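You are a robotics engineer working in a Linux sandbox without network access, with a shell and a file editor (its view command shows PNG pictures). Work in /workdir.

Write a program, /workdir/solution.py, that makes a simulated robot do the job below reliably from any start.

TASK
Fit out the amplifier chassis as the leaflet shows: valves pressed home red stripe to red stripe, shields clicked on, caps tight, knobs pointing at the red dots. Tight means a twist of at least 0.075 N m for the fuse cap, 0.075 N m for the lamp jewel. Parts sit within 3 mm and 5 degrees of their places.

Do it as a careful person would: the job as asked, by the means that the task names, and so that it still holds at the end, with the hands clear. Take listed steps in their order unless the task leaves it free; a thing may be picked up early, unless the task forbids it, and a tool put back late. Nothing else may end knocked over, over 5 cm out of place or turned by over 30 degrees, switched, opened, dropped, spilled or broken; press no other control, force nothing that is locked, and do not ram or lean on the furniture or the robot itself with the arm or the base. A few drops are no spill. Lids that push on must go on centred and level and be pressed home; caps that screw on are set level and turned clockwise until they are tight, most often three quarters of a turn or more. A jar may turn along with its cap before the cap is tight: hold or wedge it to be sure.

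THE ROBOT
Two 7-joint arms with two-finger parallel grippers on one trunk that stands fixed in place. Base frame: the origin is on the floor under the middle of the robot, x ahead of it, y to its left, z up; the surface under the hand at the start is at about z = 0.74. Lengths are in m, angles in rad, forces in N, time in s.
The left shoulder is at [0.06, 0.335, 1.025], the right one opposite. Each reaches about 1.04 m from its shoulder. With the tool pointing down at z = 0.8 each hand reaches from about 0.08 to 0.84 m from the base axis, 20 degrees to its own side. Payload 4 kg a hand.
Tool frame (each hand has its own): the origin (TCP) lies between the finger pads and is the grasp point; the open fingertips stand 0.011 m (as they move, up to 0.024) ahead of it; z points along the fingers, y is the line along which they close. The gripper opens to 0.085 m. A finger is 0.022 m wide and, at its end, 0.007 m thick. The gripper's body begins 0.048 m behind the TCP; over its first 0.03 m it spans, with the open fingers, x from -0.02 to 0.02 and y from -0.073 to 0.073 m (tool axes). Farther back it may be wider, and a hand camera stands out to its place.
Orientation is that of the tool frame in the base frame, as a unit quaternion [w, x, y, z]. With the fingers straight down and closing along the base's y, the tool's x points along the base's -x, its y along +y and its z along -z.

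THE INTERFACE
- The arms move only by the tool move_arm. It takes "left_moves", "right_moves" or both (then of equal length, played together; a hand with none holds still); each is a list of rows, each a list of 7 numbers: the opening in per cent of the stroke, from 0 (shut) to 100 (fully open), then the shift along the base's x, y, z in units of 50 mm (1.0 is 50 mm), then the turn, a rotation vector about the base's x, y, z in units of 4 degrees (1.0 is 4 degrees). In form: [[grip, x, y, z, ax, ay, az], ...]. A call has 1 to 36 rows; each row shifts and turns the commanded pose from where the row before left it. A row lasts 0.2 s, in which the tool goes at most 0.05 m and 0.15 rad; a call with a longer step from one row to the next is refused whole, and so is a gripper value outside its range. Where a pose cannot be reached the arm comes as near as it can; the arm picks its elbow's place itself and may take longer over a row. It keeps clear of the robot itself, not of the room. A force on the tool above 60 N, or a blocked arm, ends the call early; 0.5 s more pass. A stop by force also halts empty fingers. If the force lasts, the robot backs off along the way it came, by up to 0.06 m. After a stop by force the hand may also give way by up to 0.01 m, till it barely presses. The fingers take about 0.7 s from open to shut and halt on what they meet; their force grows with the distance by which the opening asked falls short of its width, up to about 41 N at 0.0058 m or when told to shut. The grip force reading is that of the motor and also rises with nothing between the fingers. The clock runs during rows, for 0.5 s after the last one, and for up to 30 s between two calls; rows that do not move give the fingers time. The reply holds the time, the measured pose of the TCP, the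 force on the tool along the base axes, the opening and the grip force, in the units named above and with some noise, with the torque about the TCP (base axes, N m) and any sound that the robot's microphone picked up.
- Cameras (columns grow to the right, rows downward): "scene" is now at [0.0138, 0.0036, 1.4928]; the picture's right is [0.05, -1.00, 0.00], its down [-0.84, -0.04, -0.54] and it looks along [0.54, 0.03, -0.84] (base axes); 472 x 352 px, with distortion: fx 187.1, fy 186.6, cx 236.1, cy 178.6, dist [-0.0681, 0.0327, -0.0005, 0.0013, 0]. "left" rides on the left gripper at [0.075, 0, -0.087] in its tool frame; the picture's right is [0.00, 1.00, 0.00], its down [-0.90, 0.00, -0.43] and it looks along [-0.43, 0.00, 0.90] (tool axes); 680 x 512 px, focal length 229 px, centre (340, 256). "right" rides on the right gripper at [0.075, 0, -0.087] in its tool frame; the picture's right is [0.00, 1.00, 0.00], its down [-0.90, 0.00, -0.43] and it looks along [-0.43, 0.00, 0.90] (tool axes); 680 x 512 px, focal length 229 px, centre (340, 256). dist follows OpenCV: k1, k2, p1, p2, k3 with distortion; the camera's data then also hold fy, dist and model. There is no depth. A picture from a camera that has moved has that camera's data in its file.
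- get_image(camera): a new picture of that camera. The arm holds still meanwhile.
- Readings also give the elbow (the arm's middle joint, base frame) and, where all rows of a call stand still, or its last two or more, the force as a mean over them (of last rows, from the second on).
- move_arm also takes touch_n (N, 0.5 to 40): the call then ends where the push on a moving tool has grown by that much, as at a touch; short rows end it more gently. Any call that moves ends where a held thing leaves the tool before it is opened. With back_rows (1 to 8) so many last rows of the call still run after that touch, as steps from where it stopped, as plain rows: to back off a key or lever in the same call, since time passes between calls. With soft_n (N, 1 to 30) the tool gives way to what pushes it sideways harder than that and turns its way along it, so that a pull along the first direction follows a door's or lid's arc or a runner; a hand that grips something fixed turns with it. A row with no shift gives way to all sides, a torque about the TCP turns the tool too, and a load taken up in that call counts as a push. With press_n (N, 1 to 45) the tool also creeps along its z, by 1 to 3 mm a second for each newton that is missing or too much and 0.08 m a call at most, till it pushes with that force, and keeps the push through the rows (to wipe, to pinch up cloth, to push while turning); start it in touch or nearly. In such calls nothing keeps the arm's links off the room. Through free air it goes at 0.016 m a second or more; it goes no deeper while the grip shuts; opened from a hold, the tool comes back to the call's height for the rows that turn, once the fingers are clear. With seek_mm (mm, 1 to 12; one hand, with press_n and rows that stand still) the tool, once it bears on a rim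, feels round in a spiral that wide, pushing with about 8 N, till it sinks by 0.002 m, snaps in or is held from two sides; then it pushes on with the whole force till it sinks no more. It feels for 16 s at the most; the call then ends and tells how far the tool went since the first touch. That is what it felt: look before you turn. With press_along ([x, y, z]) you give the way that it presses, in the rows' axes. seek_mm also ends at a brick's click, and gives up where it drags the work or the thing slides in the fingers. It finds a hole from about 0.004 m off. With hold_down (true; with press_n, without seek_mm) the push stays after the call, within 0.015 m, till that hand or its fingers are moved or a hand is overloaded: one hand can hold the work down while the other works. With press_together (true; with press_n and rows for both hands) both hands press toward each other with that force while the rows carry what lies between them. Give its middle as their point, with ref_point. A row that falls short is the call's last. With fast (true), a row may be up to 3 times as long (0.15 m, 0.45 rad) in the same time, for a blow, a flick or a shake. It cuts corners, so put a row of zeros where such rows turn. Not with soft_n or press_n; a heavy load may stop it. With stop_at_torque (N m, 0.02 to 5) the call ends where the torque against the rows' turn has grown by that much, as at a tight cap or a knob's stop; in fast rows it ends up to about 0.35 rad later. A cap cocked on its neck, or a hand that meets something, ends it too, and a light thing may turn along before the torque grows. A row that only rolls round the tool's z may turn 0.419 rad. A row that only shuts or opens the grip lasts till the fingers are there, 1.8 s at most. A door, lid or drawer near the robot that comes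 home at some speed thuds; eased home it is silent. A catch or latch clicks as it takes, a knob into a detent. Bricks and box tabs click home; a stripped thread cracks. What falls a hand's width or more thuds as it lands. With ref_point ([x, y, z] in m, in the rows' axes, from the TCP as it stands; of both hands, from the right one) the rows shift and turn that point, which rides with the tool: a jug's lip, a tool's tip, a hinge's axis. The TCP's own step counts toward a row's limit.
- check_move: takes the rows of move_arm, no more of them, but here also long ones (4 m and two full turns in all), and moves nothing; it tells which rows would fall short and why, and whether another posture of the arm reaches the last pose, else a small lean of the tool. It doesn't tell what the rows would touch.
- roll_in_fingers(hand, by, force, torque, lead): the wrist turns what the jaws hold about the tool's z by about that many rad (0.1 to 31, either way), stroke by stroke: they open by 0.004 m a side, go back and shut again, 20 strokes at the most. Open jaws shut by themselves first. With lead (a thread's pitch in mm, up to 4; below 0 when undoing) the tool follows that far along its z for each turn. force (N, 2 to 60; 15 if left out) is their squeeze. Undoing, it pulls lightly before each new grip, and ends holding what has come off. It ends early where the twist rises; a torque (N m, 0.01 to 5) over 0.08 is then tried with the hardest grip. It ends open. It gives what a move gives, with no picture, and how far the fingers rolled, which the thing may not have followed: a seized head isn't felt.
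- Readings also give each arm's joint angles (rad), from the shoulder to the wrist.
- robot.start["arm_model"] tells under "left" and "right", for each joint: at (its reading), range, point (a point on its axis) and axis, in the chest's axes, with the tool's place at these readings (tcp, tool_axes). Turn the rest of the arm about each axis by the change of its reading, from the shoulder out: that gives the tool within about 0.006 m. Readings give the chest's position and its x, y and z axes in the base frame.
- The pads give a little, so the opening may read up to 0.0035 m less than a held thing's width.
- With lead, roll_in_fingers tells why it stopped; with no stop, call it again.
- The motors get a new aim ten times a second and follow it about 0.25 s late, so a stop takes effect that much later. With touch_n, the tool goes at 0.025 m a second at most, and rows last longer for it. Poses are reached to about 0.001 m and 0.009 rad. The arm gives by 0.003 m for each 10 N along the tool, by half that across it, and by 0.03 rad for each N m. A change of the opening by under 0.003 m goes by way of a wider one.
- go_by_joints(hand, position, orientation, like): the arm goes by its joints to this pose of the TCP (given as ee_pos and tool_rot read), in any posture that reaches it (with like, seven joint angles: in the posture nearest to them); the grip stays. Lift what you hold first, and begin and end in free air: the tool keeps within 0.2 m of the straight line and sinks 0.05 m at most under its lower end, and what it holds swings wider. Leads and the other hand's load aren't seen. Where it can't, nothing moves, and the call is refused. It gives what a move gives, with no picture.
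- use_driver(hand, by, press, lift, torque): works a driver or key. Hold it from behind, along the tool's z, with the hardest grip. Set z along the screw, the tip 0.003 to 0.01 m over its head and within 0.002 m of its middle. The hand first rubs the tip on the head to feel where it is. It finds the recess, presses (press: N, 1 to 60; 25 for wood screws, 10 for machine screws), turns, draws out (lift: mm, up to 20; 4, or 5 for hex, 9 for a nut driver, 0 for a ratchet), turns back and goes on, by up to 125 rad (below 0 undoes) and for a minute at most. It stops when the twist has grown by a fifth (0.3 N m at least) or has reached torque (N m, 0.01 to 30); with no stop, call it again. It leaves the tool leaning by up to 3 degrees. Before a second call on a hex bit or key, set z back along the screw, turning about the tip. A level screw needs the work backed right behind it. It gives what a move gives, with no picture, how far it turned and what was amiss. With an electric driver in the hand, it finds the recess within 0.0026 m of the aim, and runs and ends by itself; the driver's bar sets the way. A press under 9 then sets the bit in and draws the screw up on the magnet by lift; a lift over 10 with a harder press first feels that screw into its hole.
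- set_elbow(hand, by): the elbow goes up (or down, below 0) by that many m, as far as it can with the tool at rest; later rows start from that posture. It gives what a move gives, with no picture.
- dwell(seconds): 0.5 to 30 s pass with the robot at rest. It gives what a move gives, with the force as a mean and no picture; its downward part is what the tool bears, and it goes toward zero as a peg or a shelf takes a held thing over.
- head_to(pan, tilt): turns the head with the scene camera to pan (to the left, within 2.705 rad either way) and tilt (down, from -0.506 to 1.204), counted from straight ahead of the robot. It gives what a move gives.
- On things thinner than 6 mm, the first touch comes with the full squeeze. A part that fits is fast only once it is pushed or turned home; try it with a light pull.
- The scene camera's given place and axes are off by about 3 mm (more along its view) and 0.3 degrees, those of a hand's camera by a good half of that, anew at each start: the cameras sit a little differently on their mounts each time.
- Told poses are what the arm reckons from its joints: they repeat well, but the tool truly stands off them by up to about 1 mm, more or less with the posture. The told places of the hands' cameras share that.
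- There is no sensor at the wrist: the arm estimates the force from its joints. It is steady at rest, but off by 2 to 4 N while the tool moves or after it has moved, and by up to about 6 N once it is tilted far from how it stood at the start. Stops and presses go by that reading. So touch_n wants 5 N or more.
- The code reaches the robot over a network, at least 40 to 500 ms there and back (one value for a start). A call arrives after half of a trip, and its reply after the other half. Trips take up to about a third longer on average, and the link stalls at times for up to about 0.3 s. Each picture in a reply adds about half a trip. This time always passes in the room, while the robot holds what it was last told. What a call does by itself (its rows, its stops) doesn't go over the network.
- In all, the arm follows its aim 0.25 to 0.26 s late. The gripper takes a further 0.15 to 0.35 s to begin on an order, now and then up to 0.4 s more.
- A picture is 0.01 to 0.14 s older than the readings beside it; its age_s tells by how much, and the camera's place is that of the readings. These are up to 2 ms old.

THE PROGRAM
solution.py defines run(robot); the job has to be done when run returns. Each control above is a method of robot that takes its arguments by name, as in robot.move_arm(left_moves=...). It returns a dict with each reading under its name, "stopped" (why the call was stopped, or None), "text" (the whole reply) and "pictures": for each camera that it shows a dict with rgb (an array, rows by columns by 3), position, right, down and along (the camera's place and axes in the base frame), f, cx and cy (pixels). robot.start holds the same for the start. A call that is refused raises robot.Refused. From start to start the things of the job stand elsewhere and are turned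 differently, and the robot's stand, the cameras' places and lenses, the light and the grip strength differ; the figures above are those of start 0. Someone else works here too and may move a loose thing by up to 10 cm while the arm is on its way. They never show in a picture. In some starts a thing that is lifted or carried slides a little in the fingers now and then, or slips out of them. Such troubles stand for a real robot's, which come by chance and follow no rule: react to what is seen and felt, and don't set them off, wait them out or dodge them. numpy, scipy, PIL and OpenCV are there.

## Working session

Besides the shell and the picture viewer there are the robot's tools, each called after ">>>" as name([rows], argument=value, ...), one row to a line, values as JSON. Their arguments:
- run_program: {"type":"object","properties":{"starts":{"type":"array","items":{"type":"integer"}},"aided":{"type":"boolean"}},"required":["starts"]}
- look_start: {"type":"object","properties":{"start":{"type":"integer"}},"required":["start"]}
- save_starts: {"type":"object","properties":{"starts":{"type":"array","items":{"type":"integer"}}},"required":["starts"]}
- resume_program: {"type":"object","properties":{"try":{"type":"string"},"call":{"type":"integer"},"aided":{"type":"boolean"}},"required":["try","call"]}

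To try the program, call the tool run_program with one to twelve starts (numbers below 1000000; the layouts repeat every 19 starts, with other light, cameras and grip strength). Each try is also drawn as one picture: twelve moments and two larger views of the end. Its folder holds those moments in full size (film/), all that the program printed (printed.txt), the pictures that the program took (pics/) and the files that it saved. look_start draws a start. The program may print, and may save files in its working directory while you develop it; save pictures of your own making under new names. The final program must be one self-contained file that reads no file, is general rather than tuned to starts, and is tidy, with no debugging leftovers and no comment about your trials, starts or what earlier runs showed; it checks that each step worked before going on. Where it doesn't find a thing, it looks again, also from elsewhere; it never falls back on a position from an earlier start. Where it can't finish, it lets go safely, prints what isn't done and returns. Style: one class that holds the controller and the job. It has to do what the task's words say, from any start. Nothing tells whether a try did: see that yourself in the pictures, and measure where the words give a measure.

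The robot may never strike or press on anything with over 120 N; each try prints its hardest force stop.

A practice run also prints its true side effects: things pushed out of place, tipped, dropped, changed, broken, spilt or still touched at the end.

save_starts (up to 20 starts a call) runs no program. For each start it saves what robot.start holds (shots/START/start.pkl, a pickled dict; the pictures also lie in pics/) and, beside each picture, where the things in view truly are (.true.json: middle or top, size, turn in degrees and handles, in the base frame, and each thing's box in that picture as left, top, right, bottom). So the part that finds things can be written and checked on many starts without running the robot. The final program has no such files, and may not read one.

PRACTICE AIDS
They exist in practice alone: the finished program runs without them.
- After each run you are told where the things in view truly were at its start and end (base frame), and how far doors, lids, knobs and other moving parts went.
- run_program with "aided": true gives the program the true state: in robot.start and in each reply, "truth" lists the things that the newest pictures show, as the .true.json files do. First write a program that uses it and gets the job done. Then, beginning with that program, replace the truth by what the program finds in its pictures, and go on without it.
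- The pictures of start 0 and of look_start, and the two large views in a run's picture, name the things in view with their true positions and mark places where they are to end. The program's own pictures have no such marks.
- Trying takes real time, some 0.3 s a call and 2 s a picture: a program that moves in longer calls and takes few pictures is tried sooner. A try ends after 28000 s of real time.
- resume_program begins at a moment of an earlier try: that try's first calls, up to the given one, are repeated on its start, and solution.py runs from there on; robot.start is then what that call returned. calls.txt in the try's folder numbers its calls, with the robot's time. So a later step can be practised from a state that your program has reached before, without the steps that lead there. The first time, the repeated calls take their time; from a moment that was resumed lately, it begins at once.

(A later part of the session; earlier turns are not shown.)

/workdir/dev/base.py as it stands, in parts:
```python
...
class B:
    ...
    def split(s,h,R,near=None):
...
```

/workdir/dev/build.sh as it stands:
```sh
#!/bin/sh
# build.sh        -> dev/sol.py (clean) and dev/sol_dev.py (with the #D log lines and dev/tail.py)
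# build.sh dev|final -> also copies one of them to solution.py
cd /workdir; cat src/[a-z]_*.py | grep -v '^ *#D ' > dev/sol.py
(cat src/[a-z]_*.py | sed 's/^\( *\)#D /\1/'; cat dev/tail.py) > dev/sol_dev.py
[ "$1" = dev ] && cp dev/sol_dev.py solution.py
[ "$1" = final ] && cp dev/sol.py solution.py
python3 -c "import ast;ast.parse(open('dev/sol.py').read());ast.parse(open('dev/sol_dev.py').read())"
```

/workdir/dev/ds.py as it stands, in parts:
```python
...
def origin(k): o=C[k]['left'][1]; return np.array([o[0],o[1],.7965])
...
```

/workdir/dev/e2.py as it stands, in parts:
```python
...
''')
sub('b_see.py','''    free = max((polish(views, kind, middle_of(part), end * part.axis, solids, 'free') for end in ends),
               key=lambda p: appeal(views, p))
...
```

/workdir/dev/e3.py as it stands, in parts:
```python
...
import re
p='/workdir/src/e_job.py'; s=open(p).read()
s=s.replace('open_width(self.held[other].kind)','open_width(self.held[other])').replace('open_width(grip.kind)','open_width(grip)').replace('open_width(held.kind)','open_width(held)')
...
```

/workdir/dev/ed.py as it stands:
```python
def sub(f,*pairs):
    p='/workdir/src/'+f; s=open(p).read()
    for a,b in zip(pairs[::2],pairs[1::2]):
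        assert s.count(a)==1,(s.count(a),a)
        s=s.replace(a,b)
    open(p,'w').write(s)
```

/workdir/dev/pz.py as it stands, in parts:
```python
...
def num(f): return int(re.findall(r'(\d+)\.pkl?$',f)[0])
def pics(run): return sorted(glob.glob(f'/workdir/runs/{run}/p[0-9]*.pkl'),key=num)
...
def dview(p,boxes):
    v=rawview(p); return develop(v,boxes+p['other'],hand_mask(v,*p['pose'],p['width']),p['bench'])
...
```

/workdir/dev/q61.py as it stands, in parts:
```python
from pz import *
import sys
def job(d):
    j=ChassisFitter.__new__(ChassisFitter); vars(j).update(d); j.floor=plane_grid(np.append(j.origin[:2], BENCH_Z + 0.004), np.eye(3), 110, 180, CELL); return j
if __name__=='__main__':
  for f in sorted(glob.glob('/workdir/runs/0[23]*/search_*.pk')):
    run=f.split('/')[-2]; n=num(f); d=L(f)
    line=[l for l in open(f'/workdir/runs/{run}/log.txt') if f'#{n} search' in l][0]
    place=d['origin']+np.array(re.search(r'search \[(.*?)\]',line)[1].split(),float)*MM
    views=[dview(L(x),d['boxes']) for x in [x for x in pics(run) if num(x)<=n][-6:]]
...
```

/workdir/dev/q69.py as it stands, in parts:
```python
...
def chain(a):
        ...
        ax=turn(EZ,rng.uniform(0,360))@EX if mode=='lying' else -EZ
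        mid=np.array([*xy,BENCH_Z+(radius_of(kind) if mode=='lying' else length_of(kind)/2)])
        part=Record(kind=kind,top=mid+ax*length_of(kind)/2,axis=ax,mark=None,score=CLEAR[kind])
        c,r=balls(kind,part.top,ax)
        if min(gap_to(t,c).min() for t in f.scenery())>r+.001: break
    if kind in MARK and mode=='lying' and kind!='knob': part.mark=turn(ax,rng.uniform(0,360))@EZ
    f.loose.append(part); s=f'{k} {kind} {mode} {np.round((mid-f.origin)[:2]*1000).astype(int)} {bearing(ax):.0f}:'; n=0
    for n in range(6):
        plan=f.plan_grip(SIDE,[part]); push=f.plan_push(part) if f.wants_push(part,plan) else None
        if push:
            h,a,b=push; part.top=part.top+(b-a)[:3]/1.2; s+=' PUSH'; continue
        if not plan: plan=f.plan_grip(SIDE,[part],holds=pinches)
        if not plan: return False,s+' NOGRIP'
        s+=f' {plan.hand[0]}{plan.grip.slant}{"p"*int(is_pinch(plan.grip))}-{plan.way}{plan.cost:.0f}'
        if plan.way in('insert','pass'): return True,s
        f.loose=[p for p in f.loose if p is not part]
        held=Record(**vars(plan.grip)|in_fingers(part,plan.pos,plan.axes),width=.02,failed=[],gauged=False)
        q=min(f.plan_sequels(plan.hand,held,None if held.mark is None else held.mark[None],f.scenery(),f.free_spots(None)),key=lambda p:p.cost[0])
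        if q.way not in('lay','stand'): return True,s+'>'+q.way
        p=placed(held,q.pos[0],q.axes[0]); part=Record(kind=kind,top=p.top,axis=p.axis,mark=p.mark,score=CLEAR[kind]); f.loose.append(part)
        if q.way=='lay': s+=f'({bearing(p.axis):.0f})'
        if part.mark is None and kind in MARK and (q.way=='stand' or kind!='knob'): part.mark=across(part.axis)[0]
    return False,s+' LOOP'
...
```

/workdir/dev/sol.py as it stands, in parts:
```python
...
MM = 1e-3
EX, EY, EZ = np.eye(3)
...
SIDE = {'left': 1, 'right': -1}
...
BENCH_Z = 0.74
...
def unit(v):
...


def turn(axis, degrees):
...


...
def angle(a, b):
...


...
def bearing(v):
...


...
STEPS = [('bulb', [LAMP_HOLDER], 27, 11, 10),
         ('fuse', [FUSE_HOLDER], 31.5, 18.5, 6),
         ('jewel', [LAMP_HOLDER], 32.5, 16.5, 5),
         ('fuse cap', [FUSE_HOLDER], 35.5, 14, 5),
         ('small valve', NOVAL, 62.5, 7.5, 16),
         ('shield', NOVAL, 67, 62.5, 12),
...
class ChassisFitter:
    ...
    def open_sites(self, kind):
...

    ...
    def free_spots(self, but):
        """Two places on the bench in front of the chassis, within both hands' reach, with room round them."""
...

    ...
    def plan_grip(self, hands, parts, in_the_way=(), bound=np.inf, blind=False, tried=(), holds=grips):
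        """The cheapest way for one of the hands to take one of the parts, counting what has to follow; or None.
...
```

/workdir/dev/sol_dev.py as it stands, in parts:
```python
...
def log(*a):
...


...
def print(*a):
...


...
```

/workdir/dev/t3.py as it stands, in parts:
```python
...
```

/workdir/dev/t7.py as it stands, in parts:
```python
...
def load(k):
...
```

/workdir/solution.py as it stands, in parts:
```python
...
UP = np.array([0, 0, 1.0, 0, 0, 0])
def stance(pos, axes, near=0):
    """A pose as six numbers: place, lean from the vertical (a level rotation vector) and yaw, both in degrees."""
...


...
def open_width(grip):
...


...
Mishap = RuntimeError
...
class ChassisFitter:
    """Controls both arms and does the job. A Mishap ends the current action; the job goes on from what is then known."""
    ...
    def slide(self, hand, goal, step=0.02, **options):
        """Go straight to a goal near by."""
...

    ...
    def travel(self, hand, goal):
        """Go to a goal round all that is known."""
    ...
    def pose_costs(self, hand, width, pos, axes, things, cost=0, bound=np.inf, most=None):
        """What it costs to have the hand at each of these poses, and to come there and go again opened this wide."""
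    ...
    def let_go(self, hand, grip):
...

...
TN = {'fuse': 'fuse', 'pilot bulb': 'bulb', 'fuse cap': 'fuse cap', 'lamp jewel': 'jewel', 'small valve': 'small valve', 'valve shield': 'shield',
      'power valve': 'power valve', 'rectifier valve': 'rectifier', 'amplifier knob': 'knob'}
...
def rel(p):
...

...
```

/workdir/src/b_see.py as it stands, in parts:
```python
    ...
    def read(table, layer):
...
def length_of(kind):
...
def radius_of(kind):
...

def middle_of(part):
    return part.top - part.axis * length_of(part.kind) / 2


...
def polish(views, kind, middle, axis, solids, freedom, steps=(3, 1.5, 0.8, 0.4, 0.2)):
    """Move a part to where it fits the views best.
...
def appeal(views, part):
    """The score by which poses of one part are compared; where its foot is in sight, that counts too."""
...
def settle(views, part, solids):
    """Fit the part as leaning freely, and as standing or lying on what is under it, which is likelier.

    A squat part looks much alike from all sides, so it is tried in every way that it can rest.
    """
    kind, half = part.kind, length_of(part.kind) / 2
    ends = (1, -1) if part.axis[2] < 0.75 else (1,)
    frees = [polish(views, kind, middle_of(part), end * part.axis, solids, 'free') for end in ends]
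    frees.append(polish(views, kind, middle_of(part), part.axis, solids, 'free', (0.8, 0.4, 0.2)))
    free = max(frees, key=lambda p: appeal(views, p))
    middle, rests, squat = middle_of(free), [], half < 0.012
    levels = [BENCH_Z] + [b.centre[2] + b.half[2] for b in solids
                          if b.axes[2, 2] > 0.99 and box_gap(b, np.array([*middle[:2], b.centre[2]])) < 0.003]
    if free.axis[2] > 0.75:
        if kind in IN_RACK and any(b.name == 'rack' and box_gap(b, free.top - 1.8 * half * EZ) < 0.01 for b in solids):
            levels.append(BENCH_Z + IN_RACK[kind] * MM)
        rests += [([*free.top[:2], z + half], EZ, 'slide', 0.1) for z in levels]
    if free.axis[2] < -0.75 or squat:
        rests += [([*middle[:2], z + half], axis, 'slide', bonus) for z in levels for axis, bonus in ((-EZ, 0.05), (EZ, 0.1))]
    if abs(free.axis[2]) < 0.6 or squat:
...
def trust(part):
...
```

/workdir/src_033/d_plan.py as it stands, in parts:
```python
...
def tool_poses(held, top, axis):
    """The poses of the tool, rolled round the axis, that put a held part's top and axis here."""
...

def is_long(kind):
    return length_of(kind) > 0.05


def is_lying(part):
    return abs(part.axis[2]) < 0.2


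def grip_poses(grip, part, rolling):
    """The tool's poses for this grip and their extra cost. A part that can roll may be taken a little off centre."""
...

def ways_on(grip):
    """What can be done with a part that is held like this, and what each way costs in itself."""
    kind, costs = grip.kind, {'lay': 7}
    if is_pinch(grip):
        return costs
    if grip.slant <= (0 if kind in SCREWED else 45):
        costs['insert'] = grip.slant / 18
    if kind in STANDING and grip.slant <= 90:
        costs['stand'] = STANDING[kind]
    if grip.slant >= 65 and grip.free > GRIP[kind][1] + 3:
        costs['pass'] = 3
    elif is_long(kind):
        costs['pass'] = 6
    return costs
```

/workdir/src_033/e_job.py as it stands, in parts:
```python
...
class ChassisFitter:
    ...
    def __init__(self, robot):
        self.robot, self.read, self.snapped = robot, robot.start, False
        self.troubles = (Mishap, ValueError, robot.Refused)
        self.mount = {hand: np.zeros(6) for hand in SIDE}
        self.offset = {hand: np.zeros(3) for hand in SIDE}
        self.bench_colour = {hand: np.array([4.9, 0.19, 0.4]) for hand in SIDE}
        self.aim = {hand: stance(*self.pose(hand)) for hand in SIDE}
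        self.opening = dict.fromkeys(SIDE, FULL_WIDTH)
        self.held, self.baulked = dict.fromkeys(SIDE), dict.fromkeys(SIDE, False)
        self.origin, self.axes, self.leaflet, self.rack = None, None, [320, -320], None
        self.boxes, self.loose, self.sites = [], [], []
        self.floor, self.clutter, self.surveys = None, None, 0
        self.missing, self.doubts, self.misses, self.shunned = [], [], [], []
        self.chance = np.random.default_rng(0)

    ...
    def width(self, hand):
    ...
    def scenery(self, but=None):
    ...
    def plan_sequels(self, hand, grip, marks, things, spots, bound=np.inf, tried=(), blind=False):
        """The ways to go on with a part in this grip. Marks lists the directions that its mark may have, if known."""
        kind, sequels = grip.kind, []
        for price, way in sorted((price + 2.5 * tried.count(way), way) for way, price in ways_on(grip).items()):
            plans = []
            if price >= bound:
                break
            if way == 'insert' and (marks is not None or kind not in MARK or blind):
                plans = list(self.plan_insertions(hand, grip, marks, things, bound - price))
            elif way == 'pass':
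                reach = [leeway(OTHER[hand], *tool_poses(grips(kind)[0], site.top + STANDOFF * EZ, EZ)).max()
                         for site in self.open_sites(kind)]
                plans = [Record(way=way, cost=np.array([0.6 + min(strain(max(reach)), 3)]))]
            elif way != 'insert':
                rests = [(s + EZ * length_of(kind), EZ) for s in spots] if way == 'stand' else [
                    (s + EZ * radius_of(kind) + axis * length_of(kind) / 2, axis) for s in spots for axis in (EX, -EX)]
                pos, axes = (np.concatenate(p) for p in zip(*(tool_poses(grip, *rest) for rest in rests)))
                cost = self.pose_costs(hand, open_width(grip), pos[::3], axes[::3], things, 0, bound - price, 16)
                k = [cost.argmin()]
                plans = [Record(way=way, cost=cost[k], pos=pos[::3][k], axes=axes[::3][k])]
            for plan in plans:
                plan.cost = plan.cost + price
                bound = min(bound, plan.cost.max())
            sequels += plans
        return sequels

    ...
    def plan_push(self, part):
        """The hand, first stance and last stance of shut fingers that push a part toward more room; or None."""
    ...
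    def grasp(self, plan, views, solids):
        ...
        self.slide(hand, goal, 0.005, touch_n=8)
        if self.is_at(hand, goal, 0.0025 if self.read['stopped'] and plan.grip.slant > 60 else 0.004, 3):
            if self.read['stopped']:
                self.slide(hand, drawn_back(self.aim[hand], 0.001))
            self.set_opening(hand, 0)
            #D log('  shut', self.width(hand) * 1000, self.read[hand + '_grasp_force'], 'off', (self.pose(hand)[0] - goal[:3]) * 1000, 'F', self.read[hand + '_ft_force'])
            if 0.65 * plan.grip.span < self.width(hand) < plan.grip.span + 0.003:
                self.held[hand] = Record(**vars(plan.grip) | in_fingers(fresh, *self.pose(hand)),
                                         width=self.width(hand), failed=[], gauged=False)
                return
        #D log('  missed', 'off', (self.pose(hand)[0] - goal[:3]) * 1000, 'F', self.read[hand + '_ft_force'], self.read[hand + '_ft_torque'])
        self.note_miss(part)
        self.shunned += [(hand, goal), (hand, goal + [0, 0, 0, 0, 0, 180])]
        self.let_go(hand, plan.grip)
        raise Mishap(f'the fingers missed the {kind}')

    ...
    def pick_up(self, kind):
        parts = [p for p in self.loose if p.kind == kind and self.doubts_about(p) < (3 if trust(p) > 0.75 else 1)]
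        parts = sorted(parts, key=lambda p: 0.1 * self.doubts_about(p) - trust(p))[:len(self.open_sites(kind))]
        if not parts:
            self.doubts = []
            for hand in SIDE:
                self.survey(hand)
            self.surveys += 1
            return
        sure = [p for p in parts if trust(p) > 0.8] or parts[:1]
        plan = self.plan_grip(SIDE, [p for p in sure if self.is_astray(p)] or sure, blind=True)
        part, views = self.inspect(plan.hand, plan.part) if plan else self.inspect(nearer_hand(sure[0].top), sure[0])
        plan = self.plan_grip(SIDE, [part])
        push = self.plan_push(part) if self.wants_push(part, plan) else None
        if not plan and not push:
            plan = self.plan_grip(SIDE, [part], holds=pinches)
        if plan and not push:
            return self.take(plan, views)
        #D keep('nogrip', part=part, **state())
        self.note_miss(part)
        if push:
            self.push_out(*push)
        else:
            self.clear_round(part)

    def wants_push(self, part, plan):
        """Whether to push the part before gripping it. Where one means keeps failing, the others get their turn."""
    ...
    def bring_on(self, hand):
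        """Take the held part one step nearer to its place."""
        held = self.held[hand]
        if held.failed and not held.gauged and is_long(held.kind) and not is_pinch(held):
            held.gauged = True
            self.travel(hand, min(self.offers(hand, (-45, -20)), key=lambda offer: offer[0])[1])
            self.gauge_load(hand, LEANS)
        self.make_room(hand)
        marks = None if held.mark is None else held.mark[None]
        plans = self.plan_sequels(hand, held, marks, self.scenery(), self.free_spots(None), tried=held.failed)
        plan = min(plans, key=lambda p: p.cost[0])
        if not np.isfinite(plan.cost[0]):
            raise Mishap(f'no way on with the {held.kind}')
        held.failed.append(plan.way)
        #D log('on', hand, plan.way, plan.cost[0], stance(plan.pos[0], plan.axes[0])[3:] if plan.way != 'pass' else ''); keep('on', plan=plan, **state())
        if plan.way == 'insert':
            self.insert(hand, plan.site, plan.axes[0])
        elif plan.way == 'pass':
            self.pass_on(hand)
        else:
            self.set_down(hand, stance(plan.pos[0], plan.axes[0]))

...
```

```bash
cd /workdir/dev; export OMP_NUM_THREADS=1 OPENBLAS_NUM_THREADS=1; cat > q70.py <<'E'
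from t7 import *
def row(a):
    k,kind=a
    f=load(k); f.read=f.robot.r
    for kd,*_ in STEPS:
        if kd==kind: break
        for s in f.open_sites(kd): s.part=Record(kind=kd,top=s.top,axis=EZ,mark=s.mark); s.done=True
        f.loose=[p for p in f.loose if p.kind!=kd]
    out=[];t=time.process_time()
    for spot in f.free_spots(None):
        s=f'{k:2} x0 {f.origin[0]:.2f} {kind:8} {np.round((spot-f.origin)[:2]*1000).astype(int)}'
        for d in range(0,360,45):
            ax=turn(EZ,d)@EX; part=Record(kind=kind,top=spot+EZ*radius_of(kind)+ax*length_of(kind)/2,axis=ax,mark=None,score=1)
            p=f.plan_grip(SIDE,[part],bound=14,tried=['lay']*9)
            s+=f' {d}:'+(f'{p.hand[0]}{p.grip.slant}/{p.cost:.0f}' if p else '-')
        out.append(s)
    return '\n'.join(out)+f' {time.process_time()-t:.0f}s'
if __name__=='__main__':
    from multiprocessing import Pool
    for r in Pool(2).imap(row,[(k,kind) for kind in eval(sys.argv[1]) for k in eval(sys.argv[2])]): print(r,flush=True)
E
time timeout 570 python3 q70.py "['knob','fuse cap']" "[0,8,12,4,14,18]"; sed -n '/^def posture/,/^def windings/p' ../src/d_plan.py
```

```text
 0 x0 0.51 knob     [-145    0] 0:- 45:l65/8 90:l65/6 135:l65/9 180:- 225:l65/6 270:l65/6 315:-
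 0 x0 0.51 knob     [-165   80] 0:- 45:l65/6 90:l65/6 135:- 180:- 225:l65/7 270:l65/6 315:l65/8 30s
 8 x0 0.42 knob     [-145   51] 0:- 45:- 90:r45/8 135:- 180:- 225:- 270:l45/8 315:-
 8 x0 0.42 knob     [-145  131] 0:- 45:- 90:r45/8 135:- 180:- 225:- 270:l45/8 315:- 37s
12 x0 0.46 knob     [-145  100] 0:- 45:l65/8 90:l65/6 135:l65/8 180:- 225:r65/9 270:l65/6 315:l65/8
12 x0 0.46 knob     [-165   20] 0:- 45:l65/8 90:r65/6 135:- 180:- 225:- 270:l65/6 315:- 32s
 4 x0 0.46 knob     [-145    1] 0:- 45:r65/9 90:r65/6 135:l65/9 180:- 225:r65/9 270:r65/6 315:-
 4 x0 0.46 knob     [-165   81] 0:- 45:r65/6 90:r65/6 135:- 180:- 225:- 270:l65/6 315:r65/8 31s
14 x0 0.52 knob     [-165 -100] 0:- 45:l65/8 90:l45/6 135:l65/9 180:- 225:l65/8 270:l45/6 315:l65/6
14 x0 0.52 knob     [-145  -20] 0:- 45:- 90:l65/6 135:l65/8 180:l65/9 225:l65/6 270:l65/6 315:- 28s
18 x0 0.66 knob     [-145   50] 0:- 45:l65/7 90:l65/5 135:r65/5 180:l65/5 225:l65/5 270:l65/5 315:r65/11
18 x0 0.66 knob     [-165  130] 0:- 45:l65/5 90:l65/5 135:r65/5 180:r65/5 225:l65/5 270:l65/5 315:l65/7 19s
 0 x0 0.51 fuse cap [-145    0] 0:- 45:l65/9 90:l65/6 135:- 180:- 225:l65/6 270:l65/6 315:-
 0 x0 0.51 fuse cap [-165   80] 0:l65/6 45:l65/6 90:l65/6 135:- 180:- 225:l65/8 270:l65/6 315:l65/8 16s
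 8 x0 0.42 fuse cap [-145   51] 0:- 45:- 90:- 135:- 180:- 225:- 270:- 315:-
 8 x0 0.42 fuse cap [-145  131] 0:- 45:- 90:- 135:- 180:- 225:- 270:- 315:- 22s
12 x0 0.46 fuse cap [-145  100] 0:l65/10 45:l65/9 90:l65/6 135:- 180:- 225:- 270:l65/6 315:l65/9
12 x0 0.46 fuse cap [-165   20] 0:l65/6 45:l65/8 90:l65/6 135:- 180:- 225:- 270:l65/6 315:- 26s
 4 x0 0.46 fuse cap [-145    1] 0:- 45:r65/9 90:r65/6 135:- 180:- 225:- 270:r65/6 315:-
 4 x0 0.46 fuse cap [-165   81] 0:r65/6 45:r65/6 90:r65/6 135:- 180:- 225:- 270:l65/6 315:r65/8 24s
14 x0 0.52 fuse cap [-165 -100] 0:l65/9 45:l65/8 90:l65/7 135:- 180:- 225:l65/12 270:l65/6 315:l65/6
14 x0 0.52 fuse cap [-145  -20] 0:- 45:- 90:l65/6 135:r65/7 180:l65/11 225:l65/6 270:l65/6 315:- 23s
18 x0 0.66 fuse cap [-145   50] 0:l65/13 45:l65/9 90:l65/6 135:r65/6 180:l65/6 225:l65/6 270:l65/6 315:r65/9
18 x0 0.66 fuse cap [-165  130] 0:l65/6 45:l65/6 90:l65/6 135:r65/6 180:r65/6 225:l65/6 270:l65/6 315:l65/7 17s
def posture(hand, pos, axes):
    """The arm with its elbow up: forearm points, the wrist's roll, and how near (m) it is to a limit of reach."""
    shoulder, wrist = SHOULDER[hand], pos - WRIST * axes[:, :, 2]
    span = np.linalg.norm(wrist - shoulder, axis=1, keepdims=True)
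    along = (wrist - shoulder) / span
    out = (UPPER_ARM ** 2 - FOREARM ** 2 + span ** 2) / (2 * span)
    elbow = shoulder + out * along + np.sqrt(np.maximum(UPPER_ARM ** 2 - out ** 2, 0)) * unit(EZ - along * along[:, 2:])
    x, y, z = np.einsum('pi,pij->jp', unit(wrist - elbow), axes)
    roll, bend = np.degrees(np.arctan2(y, x)), np.degrees(np.arccos(np.clip(z, -1, 1)))
    slack = np.min([0.73 - span[:, 0], span[:, 0] - 0.25, (116 - bend) * 0.003, (bend - 12) * 0.003], axis=0)
    return np.stack([wrist, (wrist + elbow) / 2, elbow], 1), roll, slack


def leeway(hand, pos, axes):
    _, roll, slack = posture(hand, pos, axes)
    return np.minimum(slack, (168 - abs(roll)) * 0.002)


def nearer_hand(point):
    return 'left' if point[1] > 0 else 'right'


def fill(boxes):
    """Balls (x, y, z, radius, whether part of a finger) that fill the boxes."""
    rows = []
    for b in boxes:
        radius = b.half.min()
        spans = [np.linspace(radius - h, h - radius, int(np.ceil((h - radius) / radius * 1.2)) + 1) for h in b.half]
        rows += [(*(b.centre + b.axes @ p), radius, b.name == 'finger') for p in product(*spans)]
    return np.array(rows, np.float32)


@lru_cache(maxsize=None)
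def hand_balls(width):
    return fill(hand_boxes(width))


def load_balls(held):
    radius = radius_of(held.kind)
    return np.float32([(*(held.top - d * held.axis), radius, 0)
                       for d in np.linspace(radius, length_of(held.kind) - 0.8 * radius, 6)])


def gap_to(thing, points):
    """The distance of the points from a box or a part."""
    if hasattr(thing, 'half'):
        return box_gap(thing, points)
    d = points - middle_of(thing)
    along = d @ thing.axis
    q = np.stack([abs(along) - length_of(thing.kind) / 2,
                  np.sqrt(np.maximum((d * d).sum(-1) - along ** 2, 0)) - radius_of(thing.kind)], -1)
    return np.linalg.norm(np.maximum(q, 0), axis=-1) + np.minimum(q.max(-1), 0)


def bounds(thing):
    if hasattr(thing, 'half'):
        centre, half = thing.centre, abs(thing.axes) @ thing.half
    else:
        centre, half = middle_of(thing), abs(thing.axis) * length_of(thing.kind) / 2 + radius_of(thing.kind)
    return np.float32(centre - half), np.float32(centre + half)


def clearance(hand, spheres, pos, axes, things):
    """For each pose the least gap, up to PLENTY, that hand and forearm leave. Fingers may come low over a surface."""
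    centres = np.float32(pos[:, None] + spheres[:, :3] @ axes.transpose(0, 2, 1))
    centres[..., 2] += 0.003 * spheres[:, 4]
    centres = np.concatenate([centres, np.float32(posture(hand, pos, axes)[0])], 1)
    radii = np.append(spheres[:, 3], [0.055] * 3)
    gaps = np.minimum(centres[..., 2] - BENCH_Z - radii, PLENTY)
    low, high = centres.min(0) - radii[:, None] - PLENTY, centres.max(0) + radii[:, None] + PLENTY
    for thing in things:
        a, b = bounds(thing)
        near = np.flatnonzero(((low < b) & (high > a)).all(1))
        if len(near):
            gaps[:, near] = np.minimum(gaps[:, near], gap_to(thing, centres[:, near]) - radii[near])
    return gaps.min(1)


def tightness(gap):
    """The cost of leaving no more than this gap."""
    return np.where(gap < 0.001, np.inf, (np.maximum(0.009 - gap, 0) / 0.004) ** 2 + 8 * (PLENTY - gap))


def strain(slack):
    """The cost of coming this near to a limit of reach."""
    return np.where(slack < 0, np.inf, ramp(slack, 0.035, 0) ** 2)


def windings(hand, start, goal):
real	2m35.244s
user	5m2.433s
sys	0m2.396s
```

```bash
cd /workdir/dev; export OMP_NUM_THREADS=1 OPENBLAS_NUM_THREADS=1; python3 - <<'E'
from ed import sub
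sub('b_see.py', """def middle_of(part):""", """def is_long(kind):
    return length_of(kind) > 0.05


def is_squat(kind):
    return length_of(kind) < 0.025


def middle_of(part):""",
"""    middle, rests, squat = middle_of(free), [], half < 0.012
""", """    middle, rests, squat = middle_of(free), [], is_squat(kind)
""")
sub('d_plan.py', """def is_long(kind):
    return length_of(kind) > 0.05


""", "")
sub('e_job.py', """                rests = [(s + EZ * length_of(kind), EZ) for s in spots] if way == 'stand' else [
                    (s + EZ * radius_of(kind) + axis * length_of(kind) / 2, axis) for s in spots for axis in (EX, -EX)]
                pos, axes = (np.concatenate(p) for p in zip(*(tool_poses(grip, *rest) for rest in rests)))
""", """                rests = [rest for spot in spots for rest in rests_at(spot, kind, way)]
                pos, axes = (np.concatenate(p) for p in zip(*(tool_poses(grip, *rest) for rest in rests)))
""")
sub('d_plan.py', """def ways_on(grip):""", '''def rests_at(spot, kind, way):
    """Tops and axes of a part put down at a spot. A squat one is laid across, where a leaning hand can stand it up."""
    if way == 'stand':
        return [(spot + EZ * length_of(kind), EZ)]
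    axes = (EY, -EY) if is_squat(kind) else (EX, -EX)
    return [(spot + EZ * radius_of(kind) + axis * length_of(kind) / 2, axis) for axis in axes]


def ways_on(grip):''')
E
cd ..; sh dev/build.sh; cd dev; time timeout 570 python3 q69.py "['knob','fuse cap','jewel']" "['lying','inverted']" "[0,8,12,18]" 3
```

```text
8 knob lying [-115 -322] 169: l90-lay8(90) r90-lay8(90) r90-lay8(90) l90-lay8(90) l90-lay8(90) l90-lay8(90) LOOP
8 knob lying [-171  207] 117: r90-lay8(90) r90-lay8(90) l90-lay8(90) l90-lay8(90) r90-lay8(90) l90-lay8(90) LOOP
8 knob inverted [-115 -322] -180: l135-lay11(90) r90-lay8(90) l90-lay8(90) r90-lay8(90) l90-lay8(90) r90-lay8(90) LOOP
8 knob inverted [-180 -132] -180: r115-lay11(-90) r90-lay8(90) l90-lay8(90) r90-lay8(90) l90-lay8(90) r90-lay8(90) LOOP
8 knob inverted [-176 -252] -180: l135-lay11(90) r90-lay8(90) r90-lay8(90) l90-lay8(90) l90-lay8(90) l90-lay8(90) LOOP
8 fuse cap lying [-115 -322] 169: l90-lay8(90) l90-lay8(90) r90-lay8(90) l90-lay8(90) r90-lay8(90) r90-lay8(90) LOOP
8 fuse cap lying [-180 -132] 90: l90-lay8(90) l90-lay8(90) l90-lay8(90) l90-lay8(90) r90-lay8(90) l90-lay8(90) LOOP
8 fuse cap lying [-171  207] 117: r90-lay8(90) l90-lay8(90) r90-lay8(90) r90-lay8(90) l90-lay8(90) l90-lay8(90) LOOP
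8 fuse cap inverted [-115 -322] -180: l135-lay11(90) l90-lay8(90) l90-lay8(90) r90-lay8(90) r90-lay8(90) r90-lay8(90) LOOP
8 fuse cap inverted [-180 -132] -180: l135-lay11(90) l90-lay8(90) l90-lay8(90) l90-lay8(90) l90-lay8(90) r90-lay8(90) LOOP
8 fuse cap inverted [-176 -252] -180: l135-lay11(90) l90-lay8(90) l90-lay8(90) l90-lay8(90) l90-lay8(90) r90-lay8(90) LOOP
61 of 72
real	3m16.105s
user	6m25.973s
sys	0m1.056s
```

```bash
cd /workdir/dev; export OMP_NUM_THREADS=1 OPENBLAS_NUM_THREADS=1; python3 - <<'E'
from ed import sub
sub('d_plan.py', '''def rests_at(spot, kind, way):
    """Tops and axes of a part put down at a spot. A squat one is laid across, where a leaning hand can stand it up."""
    if way == 'stand':
        return [(spot + EZ * length_of(kind), EZ)]
    axes = (EY, -EY) if is_squat(kind) else (EX, -EX)
    return [(spot + EZ * radius_of(kind) + axis * length_of(kind) / 2, axis) for axis in axes]
''', '''def rests_at(spot, grip, way):
    """Tops and axes with which a held part may be put down at a spot.

    A squat part is laid across, where a leaning hand can stand it up; stood a little aslant, it rights itself.
    """
    kind = grip.kind
    if way == 'lay':
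        axes = (EY, -EY) if is_squat(kind) else (EX, -EX)
        return [(spot + EZ * radius_of(kind) + axis * length_of(kind) / 2, axis) for axis in axes]
    axes = [EZ] + [turn(hinge, 18) @ EZ for hinge in (EX, -EX, EY, -EY) if is_squat(kind) and grip.slant >= 45]
    return [(spot + EZ * radius_of(kind) * np.hypot(*axis[:2]) + axis * length_of(kind), axis) for axis in axes]
''')
sub('e_job.py', "rests_at(spot, kind, way)", "rests_at(spot, grip, way)",
"""        self.missing, self.doubts, self.misses, self.shunned = [], [], [], []
""", """        self.missing, self.doubts, self.misses, self.shunned, self.detours = [], [], [], [], []
""",
"""        plan = self.plan_grip(SIDE, [part])
        push = self.plan_push(part) if self.wants_push(part, plan) else None
""", """        plan = self.plan_grip(SIDE, [part], tried=self.detours)
        push = self.plan_push(part) if self.wants_push(part, plan) else None
""",
"""                                         width=self.width(hand), failed=[], gauged=False)
""", """                                         width=self.width(hand), failed=[], gauged=False)
""",
"""self.free_spots(None), tried=held.failed)
""", """self.free_spots(None),
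                                  tried=held.failed + self.detours)
""",
"""        held.failed.append(plan.way)
""", """        held.failed.append(plan.way)
        self.detours = self.detours + ['lay'] if plan.way == 'lay' else []
""")
E
python3 - <<'E'
s=open('/workdir/dev/q69.py').read()
s=s.replace("plan=f.plan_grip(SIDE,[part]); push","plan=f.plan_grip(SIDE,[part],tried=f.detours); push").replace("f.scenery(),f.free_spots(None)),key","f.scenery(),f.free_spots(None),tried=f.detours),key").replace("        if q.way=='lay': s+=f'({bearing(p.axis):.0f})'","        f.detours=f.detours+['lay'] if q.way=='lay' else []\n        s+=f'({bearing(p.axis):.0f})' if q.way=='lay' else f'(t{angle(p.axis,EZ):.0f} l{angle(q.axes[0][:,2],-EZ):.0f})'\n        if q.way=='stand': part.top=np.array([*part.top[:2],BENCH_Z+length_of(kind)]); part.axis=EZ; part.mark=None if part.mark is None else unit(part.mark*[1,1,0])")
open('/workdir/dev/q69.py','w').write(s)
E
cd ..; sh dev/build.sh; cd dev; time timeout 570 python3 q69.py "['knob','fuse cap','jewel']" "['lying','inverted']" "[8,12]" 3 v
```

```text
8 knob lying [-115 -322] 169: l90-lay8(90) r45-stand5(t18 l27) r0-insert1
8 knob lying [-180 -132] 90: r45-stand5(t18 l27) r0-insert1
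8 knob lying [-171  207] 117: r90-lay8(90) r45-stand5(t18 l27) r0-insert1
12 knob lying [ -56 -271] -114: r65-stand4(t18 l47) l0-insert1
12 knob lying [ -89 -199] 90: l65-stand6(t18 l47) l0-insert1
12 knob lying [-188 -103] 22: l65-stand4(t18 l47) l0-insert1
8 knob inverted [-115 -322] -180: l135-lay11(90) r45-stand5(t18 l27) r0-insert1
8 knob inverted [-180 -132] -180: r115-lay11(-90) l45-stand5(t18 l27) l0-insert1
8 knob inverted [-176 -252] -180: l135-lay11(90) r45-stand5(t18 l27) r0-insert1
12 knob inverted [ -56 -271] -180: r115-lay11(-90) r65-stand4(t18 l47) l0-insert1
12 knob inverted [ -89 -199] -180: r115-lay11(-90) r65-stand4(t18 l47) l0-insert1
12 knob inverted [-188 -103] -180: l135-lay11(-90) l65-stand5(t18 l47) l0-insert1
8 fuse cap lying [-115 -322] 169: l90-lay8(90) r65-stand6(t18 l47) r0-insert1
8 fuse cap lying [-180 -132] 90: r65-stand6(t18 l47) r0-insert1
8 fuse cap lying [-171  207] 117: r90-lay8(90) r65-stand6(t18 l47) r0-insert1
12 fuse cap lying [-154 -116] 130: r65-stand8(t18 l47) r0-insert1
12 fuse cap lying [ -89 -199] 90: l65-stand6(t18 l47) r0-insert1
12 fuse cap lying [-188 -103] 22: l65-stand5(t18 l47) r0-insert1
8 fuse cap inverted [-115 -322] -180: l135-lay11(90) r65-stand6(t18 l47) r0-insert1
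8 fuse cap inverted [-180 -132] -180: l135-lay11(90) r65-stand6(t18 l47) r0-insert1
8 fuse cap inverted [-176 -252] -180: l135-lay11(90) r65-stand6(t18 l47) r0-insert1
12 fuse cap inverted [ -29 -209] -180: r115-lay11(-90) r65-stand5(t18 l47) r0-insert1
12 fuse cap inverted [ -89 -199] -180: r115-lay11(-90) r65-stand5(t18 l47) r0-insert1
12 fuse cap inverted [-188 -103] -180: l135-lay11(-90) l65-stand5(t18 l47) r0-insert1
8 jewel lying [-115 -322] 169: l90-lay8(90) r45-stand5(t18 l27) r0-insert1
8 jewel lying [-180 -132] 90: r45-stand4(t18 l27) r0-insert1
8 jewel lying [-171  207] 117: r90-lay8(90) r45-stand5(t18 l27) r0-insert1
12 jewel lying [-154 -116] 130: PUSH r65-stand5(t18 l47) r0-insert1
12 jewel lying [ -89 -199] 90: l65-stand5(t18 l47) r0-insert1
12 jewel lying [-188 -103] 22: l65-stand7(t18 l47) r0-insert1
8 jewel inverted [-115 -322] -180: l135-lay11(90) r45-stand5(t18 l27) r0-insert1
8 jewel inverted [-180 -132] -180: l135-lay11(90) r45-stand5(t18 l27) r0-insert1
8 jewel inverted [-176 -252] -180: l135-lay11(90) r45-stand5(t18 l27) r0-insert1
12 jewel inverted [ -29 -209] -180: r135-lay10(-90) r65-stand4(t18 l47) r0-insert1
12 jewel inverted [ -89 -199] -180: r115-lay10(-90) r65-stand4(t18 l47) r0-insert1
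12 jewel inverted [-188 -103] -180: l135-lay10(-90) l65-stand4(t18 l47) r0-insert1
36 of 36
real	1m22.839s
user	2m41.152s
sys	0m1.516s
```

```bash
cd /workdir/dev; export OMP_NUM_THREADS=1 OPENBLAS_NUM_THREADS=1; time timeout 575 python3 q69.py "['fuse','bulb','shield','small valve','power valve','rectifier']" "['lying']" "[0,8,12,18,4,14]" 4
```

```text
144 of 144
real	1m9.162s
user	2m12.147s
sys	0m3.015s
```

```bash
cd /workdir/dev; export OMP_NUM_THREADS=1 OPENBLAS_NUM_THREADS=1; time timeout 575 python3 q69.py "['fuse','bulb','shield']" "['inverted']" "[0,8,12,18]" 2 v; cat t3.py t3b.py | head -70
```

```text
0 fuse inverted [-190 -319] -180: r135-pass5
0 fuse inverted [-122  -51] -180: r135-pass5
8 fuse inverted [-115 -322] -180: r135-pass5
8 fuse inverted [-180 -132] -180: r135-pass5
12 fuse inverted [ -56 -271] -180: r135-pass5
12 fuse inverted [ -89 -199] -180: r135-pass5
18 fuse inverted [-141  227] -180: l135-pass5
18 fuse inverted [ -39 -288] -180: l135-pass5
0 bulb inverted [-190 -319] -180: l115-pass6
0 bulb inverted [-122  -51] -180: r115-pass7
8 bulb inverted [-115 -322] -180: l115-pass10
8 bulb inverted [-180 -132] -180: PUSH r115-pass7
12 bulb inverted [ -56 -271] -180: r115-pass7
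12 bulb inverted [ -89 -199] -180: r115-pass7
18 bulb inverted [-141  227] -180: l115-pass7
18 bulb inverted [ -39 -288] -180: l115-pass6
0 shield inverted [-190 -319] -180: l135-pass4
0 shield inverted [-122  -51] -180: r135-pass5
8 shield inverted [-115 -322] -180: r135-pass4
8 shield inverted [-180 -132] -180: r135-pass4
12 shield inverted [ -29 -209] -180: r135-pass4
12 shield inverted [ -89 -199] -180: r135-pass4
18 shield inverted [-141  227] -180: r135-pass4
18 shield inverted [ -39 -288] -180: r135-pass4
24 of 24
from ds import *
def mid(p): return p.top-p.axis*SHAPES[p.kind]['length']*MM/2
I3=np.eye(3)
def scene(k):
    o=origin(k); V=sviews(k,furniture(o,I3,(100,-100),None))
    leaf=[find_leaflet_edge(V[14*i:14*i+14],o,I3,g) for i,g in enumerate((1,-1))]; rack=find_rack(V[:14],o)
    B=furniture(o,I3,leaf,rack)
    for v in V: set_depth(v,B)
    return o,V,B,leaf,rack
def run1(k):
    t0=time.time(); o,V,B,leaf,rack=scene(k); F=[]; t1=time.time()
    for i,g in enumerate((1,-1)):
        ys=sorted((o[1]-g*.01,o[1]+g*.385))
        f=find_parts(V[14*i:14*i+14],list(SHAPES),B,(o[0]-.22,ys[0],.743),(o[0]+.3,ys[1],.845),8); F+=f
        for p in f:
            if p.kind in MARK: p.mark,p.clear=find_mark(best_views(V[14*i:14*i+14],p.top,8),p)
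    0 and print(k,leaf,(rack.centre-o)[:2]*1000,np.round(np.degrees(np.arctan2(rack.axes[1,0],rack.axes[0,0]))),round(t1-t0,1),round(time.time()-t1,1))
    return F
if __name__=='__main__':
    from multiprocessing import Pool
    ks=eval(sys.argv[1]); R=dict(zip(ks,Pool(2).map(run1,ks))); pickle.dump(R,open('/workdir/v/found.pk','wb'))
from t3 import *
R=L('/workdir/v/found.pk'); S={}; M={}
for k,F in R.items():
    P=[t for t in T[k] if t['name'] in N]; o=origin(k)
    for t in P:
        m=[p for p in F if p.kind==N[t['name']] and np.linalg.norm(mid(p)-t['centre'])<.008]
        if not m: print(k,'MISS',t['name'],(t['centre']-o)*1000,t['tilt']); continue
        p=max(m,key=lambda p:p.score); e=(mid(p)-t['centre'])*1000; te=angle(p.axis,EZ)-t['tilt']
        S.setdefault(p.kind,[[],[]])[0].append([trust(p),*e,te])
        if p.kind in MARK and t['tilt']<2: M.setdefault(p.kind,[]).append((wrap(np.degrees(np.arctan2(p.mark[1],p.mark[0]))-t['yaw']-(90 if p.kind=='knob' else -90)),p.clear))
        if np.linalg.norm(e)>3 or abs(te)>6: print(k,'POOR',p.kind,e,round(te),t['tilt'],round(p.score,2))
        for q in F:
            if q.kind!=p.kind and q.score>p.score-.1 and np.linalg.norm(mid(q)-mid(p))<.025: print(k,'RIVAL',p.kind,round(p.score,2),q.kind,round(q.score,2))
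    for p in F:
        if min(np.linalg.norm(mid(p)-t['centre'])-max(t['size'])/2 for t in P)>.008: S.setdefault(p.kind,[[],[]])[1].append((round(trust(p),2),k,*np.round((mid(p)-o)*1000).astype(int).tolist(),round(angle(p.axis,EZ))))
for n,(a,b) in S.items():
    if not a: continue
    a=np.array(a); print(n,len(a),'score',np.percentile(a[:,0],[0,10,50]),'err',a[:,1:].mean(0),a[:,1:].std(0)); print('     false',*[' '.join(map(str,x))+' |' for x in sorted(b,reverse=True)[:4]])
for n,m in M.items():
    m=np.array(m); print(n,'mark err',m[:,0].mean().round(1),m[:,0].std().round(1),np.sort(abs(m[:,0]))[-4:],'clear',np.percentile(m[:,1],[0,10,50]))
real	0m20.741s
user	0m39.576s
sys	0m0.368s
```

```bash
cd /workdir/dev; export OMP_NUM_THREADS=1 OPENBLAS_NUM_THREADS=1; sed -i 's/list(SHAPES),B,(o\[0\]-.22/list(SHAPES),B,[],(o[0]-.22/' t3.py; time timeout 575 python3 t3.py "range(19)" && python3 t3b.py | cut -c1-220
```

```text
1 MISS small valve [-97.26 156.92 -46.5 ] 90
3 RIVAL rectifier 0.97 small valve 0.88
3 RIVAL rectifier 0.97 small valve 0.88
5 POOR rectifier [-2.09  0.05  4.03] 2 91 1.12
8 RIVAL small valve 0.81 knob 0.84
11 POOR small valve [ 0.89 -0.69  3.  ] -11 69 0.98
17 POOR small valve [ 1.29  3.15 -3.48] -3 26 0.91
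fuse 19 score [0.94 1.03 1.1 ] err [0.07 0.13 0.   0.  ] [0.74 0.56 0.   0.  ]
     false 0.8 15 111 -112 63 61 | 0.79 14 150 123 29 65 | 0.74 13 153 -10 45 47 | 0.74 1 146 116 28 65 |
bulb 19 score [0.84 0.98 1.03] err [-0.05 -0.14  0.35  0.42] [0.67 0.61 0.29 0.82]
     false 0.81 13 164 -19 49 135 | 0.75 5 115 -87 43 101 | 0.71 13 161 -13 52 135 | 0.67 9 -146 -394 -52 90 |
fuse cap 19 score [0.95 0.97 1.  ] err [-0.08  0.05  0.    0.  ] [0.69 0.5  0.   0.  ]
     false 0.95 14 38 -350 -47 0 | 0.95 14 38 -350 -47 0 | 0.94 14 -74 -350 -47 0 | 0.94 1 -74 -350 -54 178 |
jewel 19 score [0.96 0.99 1.05] err [-0.17 -0.03  0.    0.  ] [0.76 0.63 0.   0.  ]
     false
small valve 56 score [0.72 0.91 1.01] err [ 0.27  0.14  0.   -0.32] [0.8  0.91 0.63 1.59]
     false 0.81 7 142 33 17 86 | 0.81 1 -21 -19 38 39 | 0.8 5 123 -13 28 137 | 0.78 3 127 -15 35 139 |
shield 57 score [0.89 0.94 1.01] err [0.18 0.06 0.5  0.  ] [0.58 0.53 0.   0.  ]
     false 0.68 12 127 -143 18 78 | 0.65 15 138 25 21 133 | 0.65 13 129 -129 21 74 | 0.64 2 131 -39 39 108 |
power valve 38 score [0.9  0.96 1.04] err [ 0.67 -0.04  0.02 -0.08] [0.86 0.74 0.1  0.48]
     false 0.76 13 127 -8 25 45 | 0.7 9 121 -56 42 86 | 0.7 8 126 -13 23 36 | 0.7 5 132 -142 5 136 |
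rectifier 19 score [0.9  0.97 1.04] err [ 0.01 -0.16  0.4  -0.19] [0.84 0.77 0.93 0.74]
     false 0.91 13 131 -17 12 39 | 0.82 12 128 -54 37 85 | 0.81 3 136 -47 30 82 | 0.74 10 129 -6 9 42 |
knob 66 score [0.96 1.01 1.08] err [-0.29 -0.05  0.5   0.  ] [0.66 0.55 0.   0.  ]
     false 1.17 17 -105 -272 -48 0 | 1.12 4 -173 -264 -48 0 | 1.11 6 -95 -230 -48 0 | 1.11 5 60 -307 -48 0 |
small valve mark err 0.1 1.1 [2.03 2.13 2.21 2.7 ] clear [0.67 0.73 1.03]
power valve mark err 0.3 1.5 [2.4  3.62 4.06 4.9 ] clear [0.4  0.52 0.59]
rectifier mark err -0.5 0.4 [0.79 0.83 0.85 1.38] clear [0.47 0.48 0.52]
knob mark err -0.2 0.4 [0.8  0.81 0.85 0.95] clear [0.49 0.51 0.56]
real	3m39.263s
user	6m53.357s
sys	0m1.155s
```

```bash
cd /workdir/dev; export OMP_NUM_THREADS=1 OPENBLAS_NUM_THREADS=1; cat > q71.py <<'E'
from q66 import *
import re,os
from multiprocessing import Pool
def one(run):
    out=[]
    G=sorted(glob.glob(f'/workdir/runs/{run}/grasp_*.pk'),key=num)
    if not G or not pics(run): return out
    d=L(G[-1]); B,o=d['boxes'],d['origin']; F=pics(run)
    for l in open(f'/workdir/runs/{run}/log.txt'):
        m=re.match(r'\d+#(\d+) seen \w+ (knob|fuse cap|jewel)@\[(.*?)\] tilt 0 tr (\S+)',l)
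        if m:
            c=int(m[1]); kind=m[2]; V=[dview(L(f),B) for f in [f for f in F if num(f)<=c][-4:]]
            mid=o+np.array(m[3].split(),float)*MM
            s=settle(V,Record(kind=kind,top=mid+EZ*length_of(kind)/2,axis=EZ),B)
            inv=polish(V,kind,middle_of(s),-EZ,B,'slide'); inv.score+=.05
            out.append((run,c,kind,float(m[4]),trust(s),angle(s.axis,EZ),appeal(V,s)-appeal(V,inv)))
    return out
runs=[os.path.basename(r) for r in sorted(glob.glob('/workdir/runs/0[23][0389]_*'))]
R=sum(Pool(2).map(one,runs,1),[])
for kind in('knob','fuse cap','jewel'):
    r=[x for x in R if x[2]==kind]; print(kind,len(r),'not upright',[x for x in r if x[5]>5],'margin',np.round(np.sort([x[6] for x in r])[:6],2),'dtrust',np.round(np.percentile([x[4]-x[3] for x in r],[0,50,100]),2))
E
time timeout 575 python3 q71.py; grep -h -A1 'survey left' ../runs/0[23]*_start{1,20,39,115,58}/log.txt 2>/dev/null | cut -c1-330 | head
```

```text
knob 173 not upright [] margin [0.22 0.22 0.26 0.29 0.29 0.29] dtrust [-0.01  0.    0.01]
fuse cap 44 not upright [] margin [0.16 0.18 0.18 0.19 0.2  0.2 ] dtrust [-0.01  0.    0.01]
jewel 47 not upright [] margin [0.52 0.57 0.58 0.59 0.62 0.63] dtrust [-0.    0.    0.02]
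115#64 survey left 14 [np.int64(210), -320] [-18 238 -46]
115#64    rectifier[ 15 261  -2]0/1.07 power valve[ 67 204  -9]0/1.06 power valve[144 257 -15]0/1.04 bulb[-159  223  -43]0/1.00 small valve[-66 362 -27]0/1.00 small valve[ 10 209 -14]0/0.90 fuse[-102  273  -36]0/0.83 small valve[-94 160 -46]90/0.76 fuse[-76  25   3]90/0.61 bulb[-76 416 -46]78/0.59 thumb nut[-126  377  -48]90/0.5
--
89#64 survey left 14 [np.int64(210), -320] [-18 238 -46]
89#64    rectifier[ 15 261  -2]0/1.04 power valve[ 67 204  -9]0/1.01 bulb[-159  223  -43]0/1.01 power valve[144 257 -15]0/1.00 small valve[-66 362 -27]0/0.96 small valve[ 10 209 -14]0/0.88 fuse[-102  273  -36]0/0.80 small valve[-94 161 -46]90/0.74
--
76#65 survey left 14 [np.int64(210), -320] [-18 238 -46]
76#65    rectifier[ 14 261  -2]0/1.13 power valve[ 67 203  -9]0/1.12 power valve[144 256 -15]0/1.12 bulb[-159  223  -43]0/1.10 small valve[-67 362 -27]0/1.07 small valve[  9 209 -14]0/0.94 fuse[-102  272  -36]0/0.86 small valve[-96 158 -46]90/0.82 thumb nut[102 246 -48]90/0.59 thumb nut[-124  378  -48]90/0.55
--
449#315 survey left 14 [np.int64(210), np.int64(-212)] [-18 238 -46]
real	1m10.402s
user	2m6.929s
sys	0m5.577s
```

```bash
cd /workdir; cat > dev/faults2.py <<'E'


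# ---------------------------------------------------------------- dev only: squat parts are tipped over
FAULT = Record(rng=None, left=0)
_take, _fit_all = ChassisFitter.take, ChassisFitter.fit_all


def take(self, plan, views):
    _take(self, plan, views)
    if FAULT.rng is None:
        FAULT.rng = np.random.default_rng(int(abs(self.origin.sum()) * 1e8) % 10**6)
    hand, held = plan.hand, self.held[plan.hand]
    if FAULT.left <= 0 or not is_squat(held.kind) or held.slant >= 45 and FAULT.rng.uniform() < 0.4:
        return
    for tilt in (165, 150, 135) if held.slant >= 45 else (68, 60):
        options = []
        for spot in self.free_spots(None):
            for az in range(0, 360, 30):
                axis = turn(EZ, az) @ turn(EY, tilt) @ EZ
                pos, axes = tool_poses(held, spot + 0.018 * EZ + axis * length_of(held.kind) / 2, axis)
                cost = self.pose_costs(hand, open_width(held), pos, axes, self.scenery(), 0, 9, 8)
                if np.isfinite(cost.min()):
                    options.append((cost.min() + FAULT.rng.uniform(0, 2), stance(pos[cost.argmin()], axes[cost.argmin()])))
        if options:
            goal = min(options, key=lambda o: o[0])[1]
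            FAULT.left -= 1
            self.travel(hand, goal + 0.02 * UP)
            self.slide(hand, goal)
            self.let_go(hand, held)
            self.missing.append(goal[:3])
            self.detours = []
            seen = self.robot.get_image(camera=hand).get('truth') or []
            log('FAULT tip', held.kind, tilt, 'at', rel(goal[:3]), [(rel(np.array(t['centre'])).tolist(), t['tilt']) for t in seen
                if TN.get(t['name']) == held.kind and np.linalg.norm(goal[:3] - t['centre']) < 0.1])
            raise Mishap('tipped')


def fit_all(self, kind):
    self.surveys, FAULT.left = 1, 2 if kind != 'knob' else 3
    if not is_squat(kind) or not _fit_all(self, kind):
        if is_squat(kind):
            log('FAULT GAVE UP', kind)
        for s in self.open_sites(kind):
            s.done = True
    return True


def _survey(self, hand, old=ChassisFitter.survey):
    if self.surveys >= 2:
        self.surveys = 5
        return
    old(self, hand)


ChassisFitter.take, ChassisFitter.fit_all, ChassisFitter.survey = take, fit_all, _survey
E
sh dev/build.sh dev; cat dev/faults2.py >> solution.py; python3 -c "import ast;ast.parse(open('solution.py').read())"
```

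```text
(no output)
```

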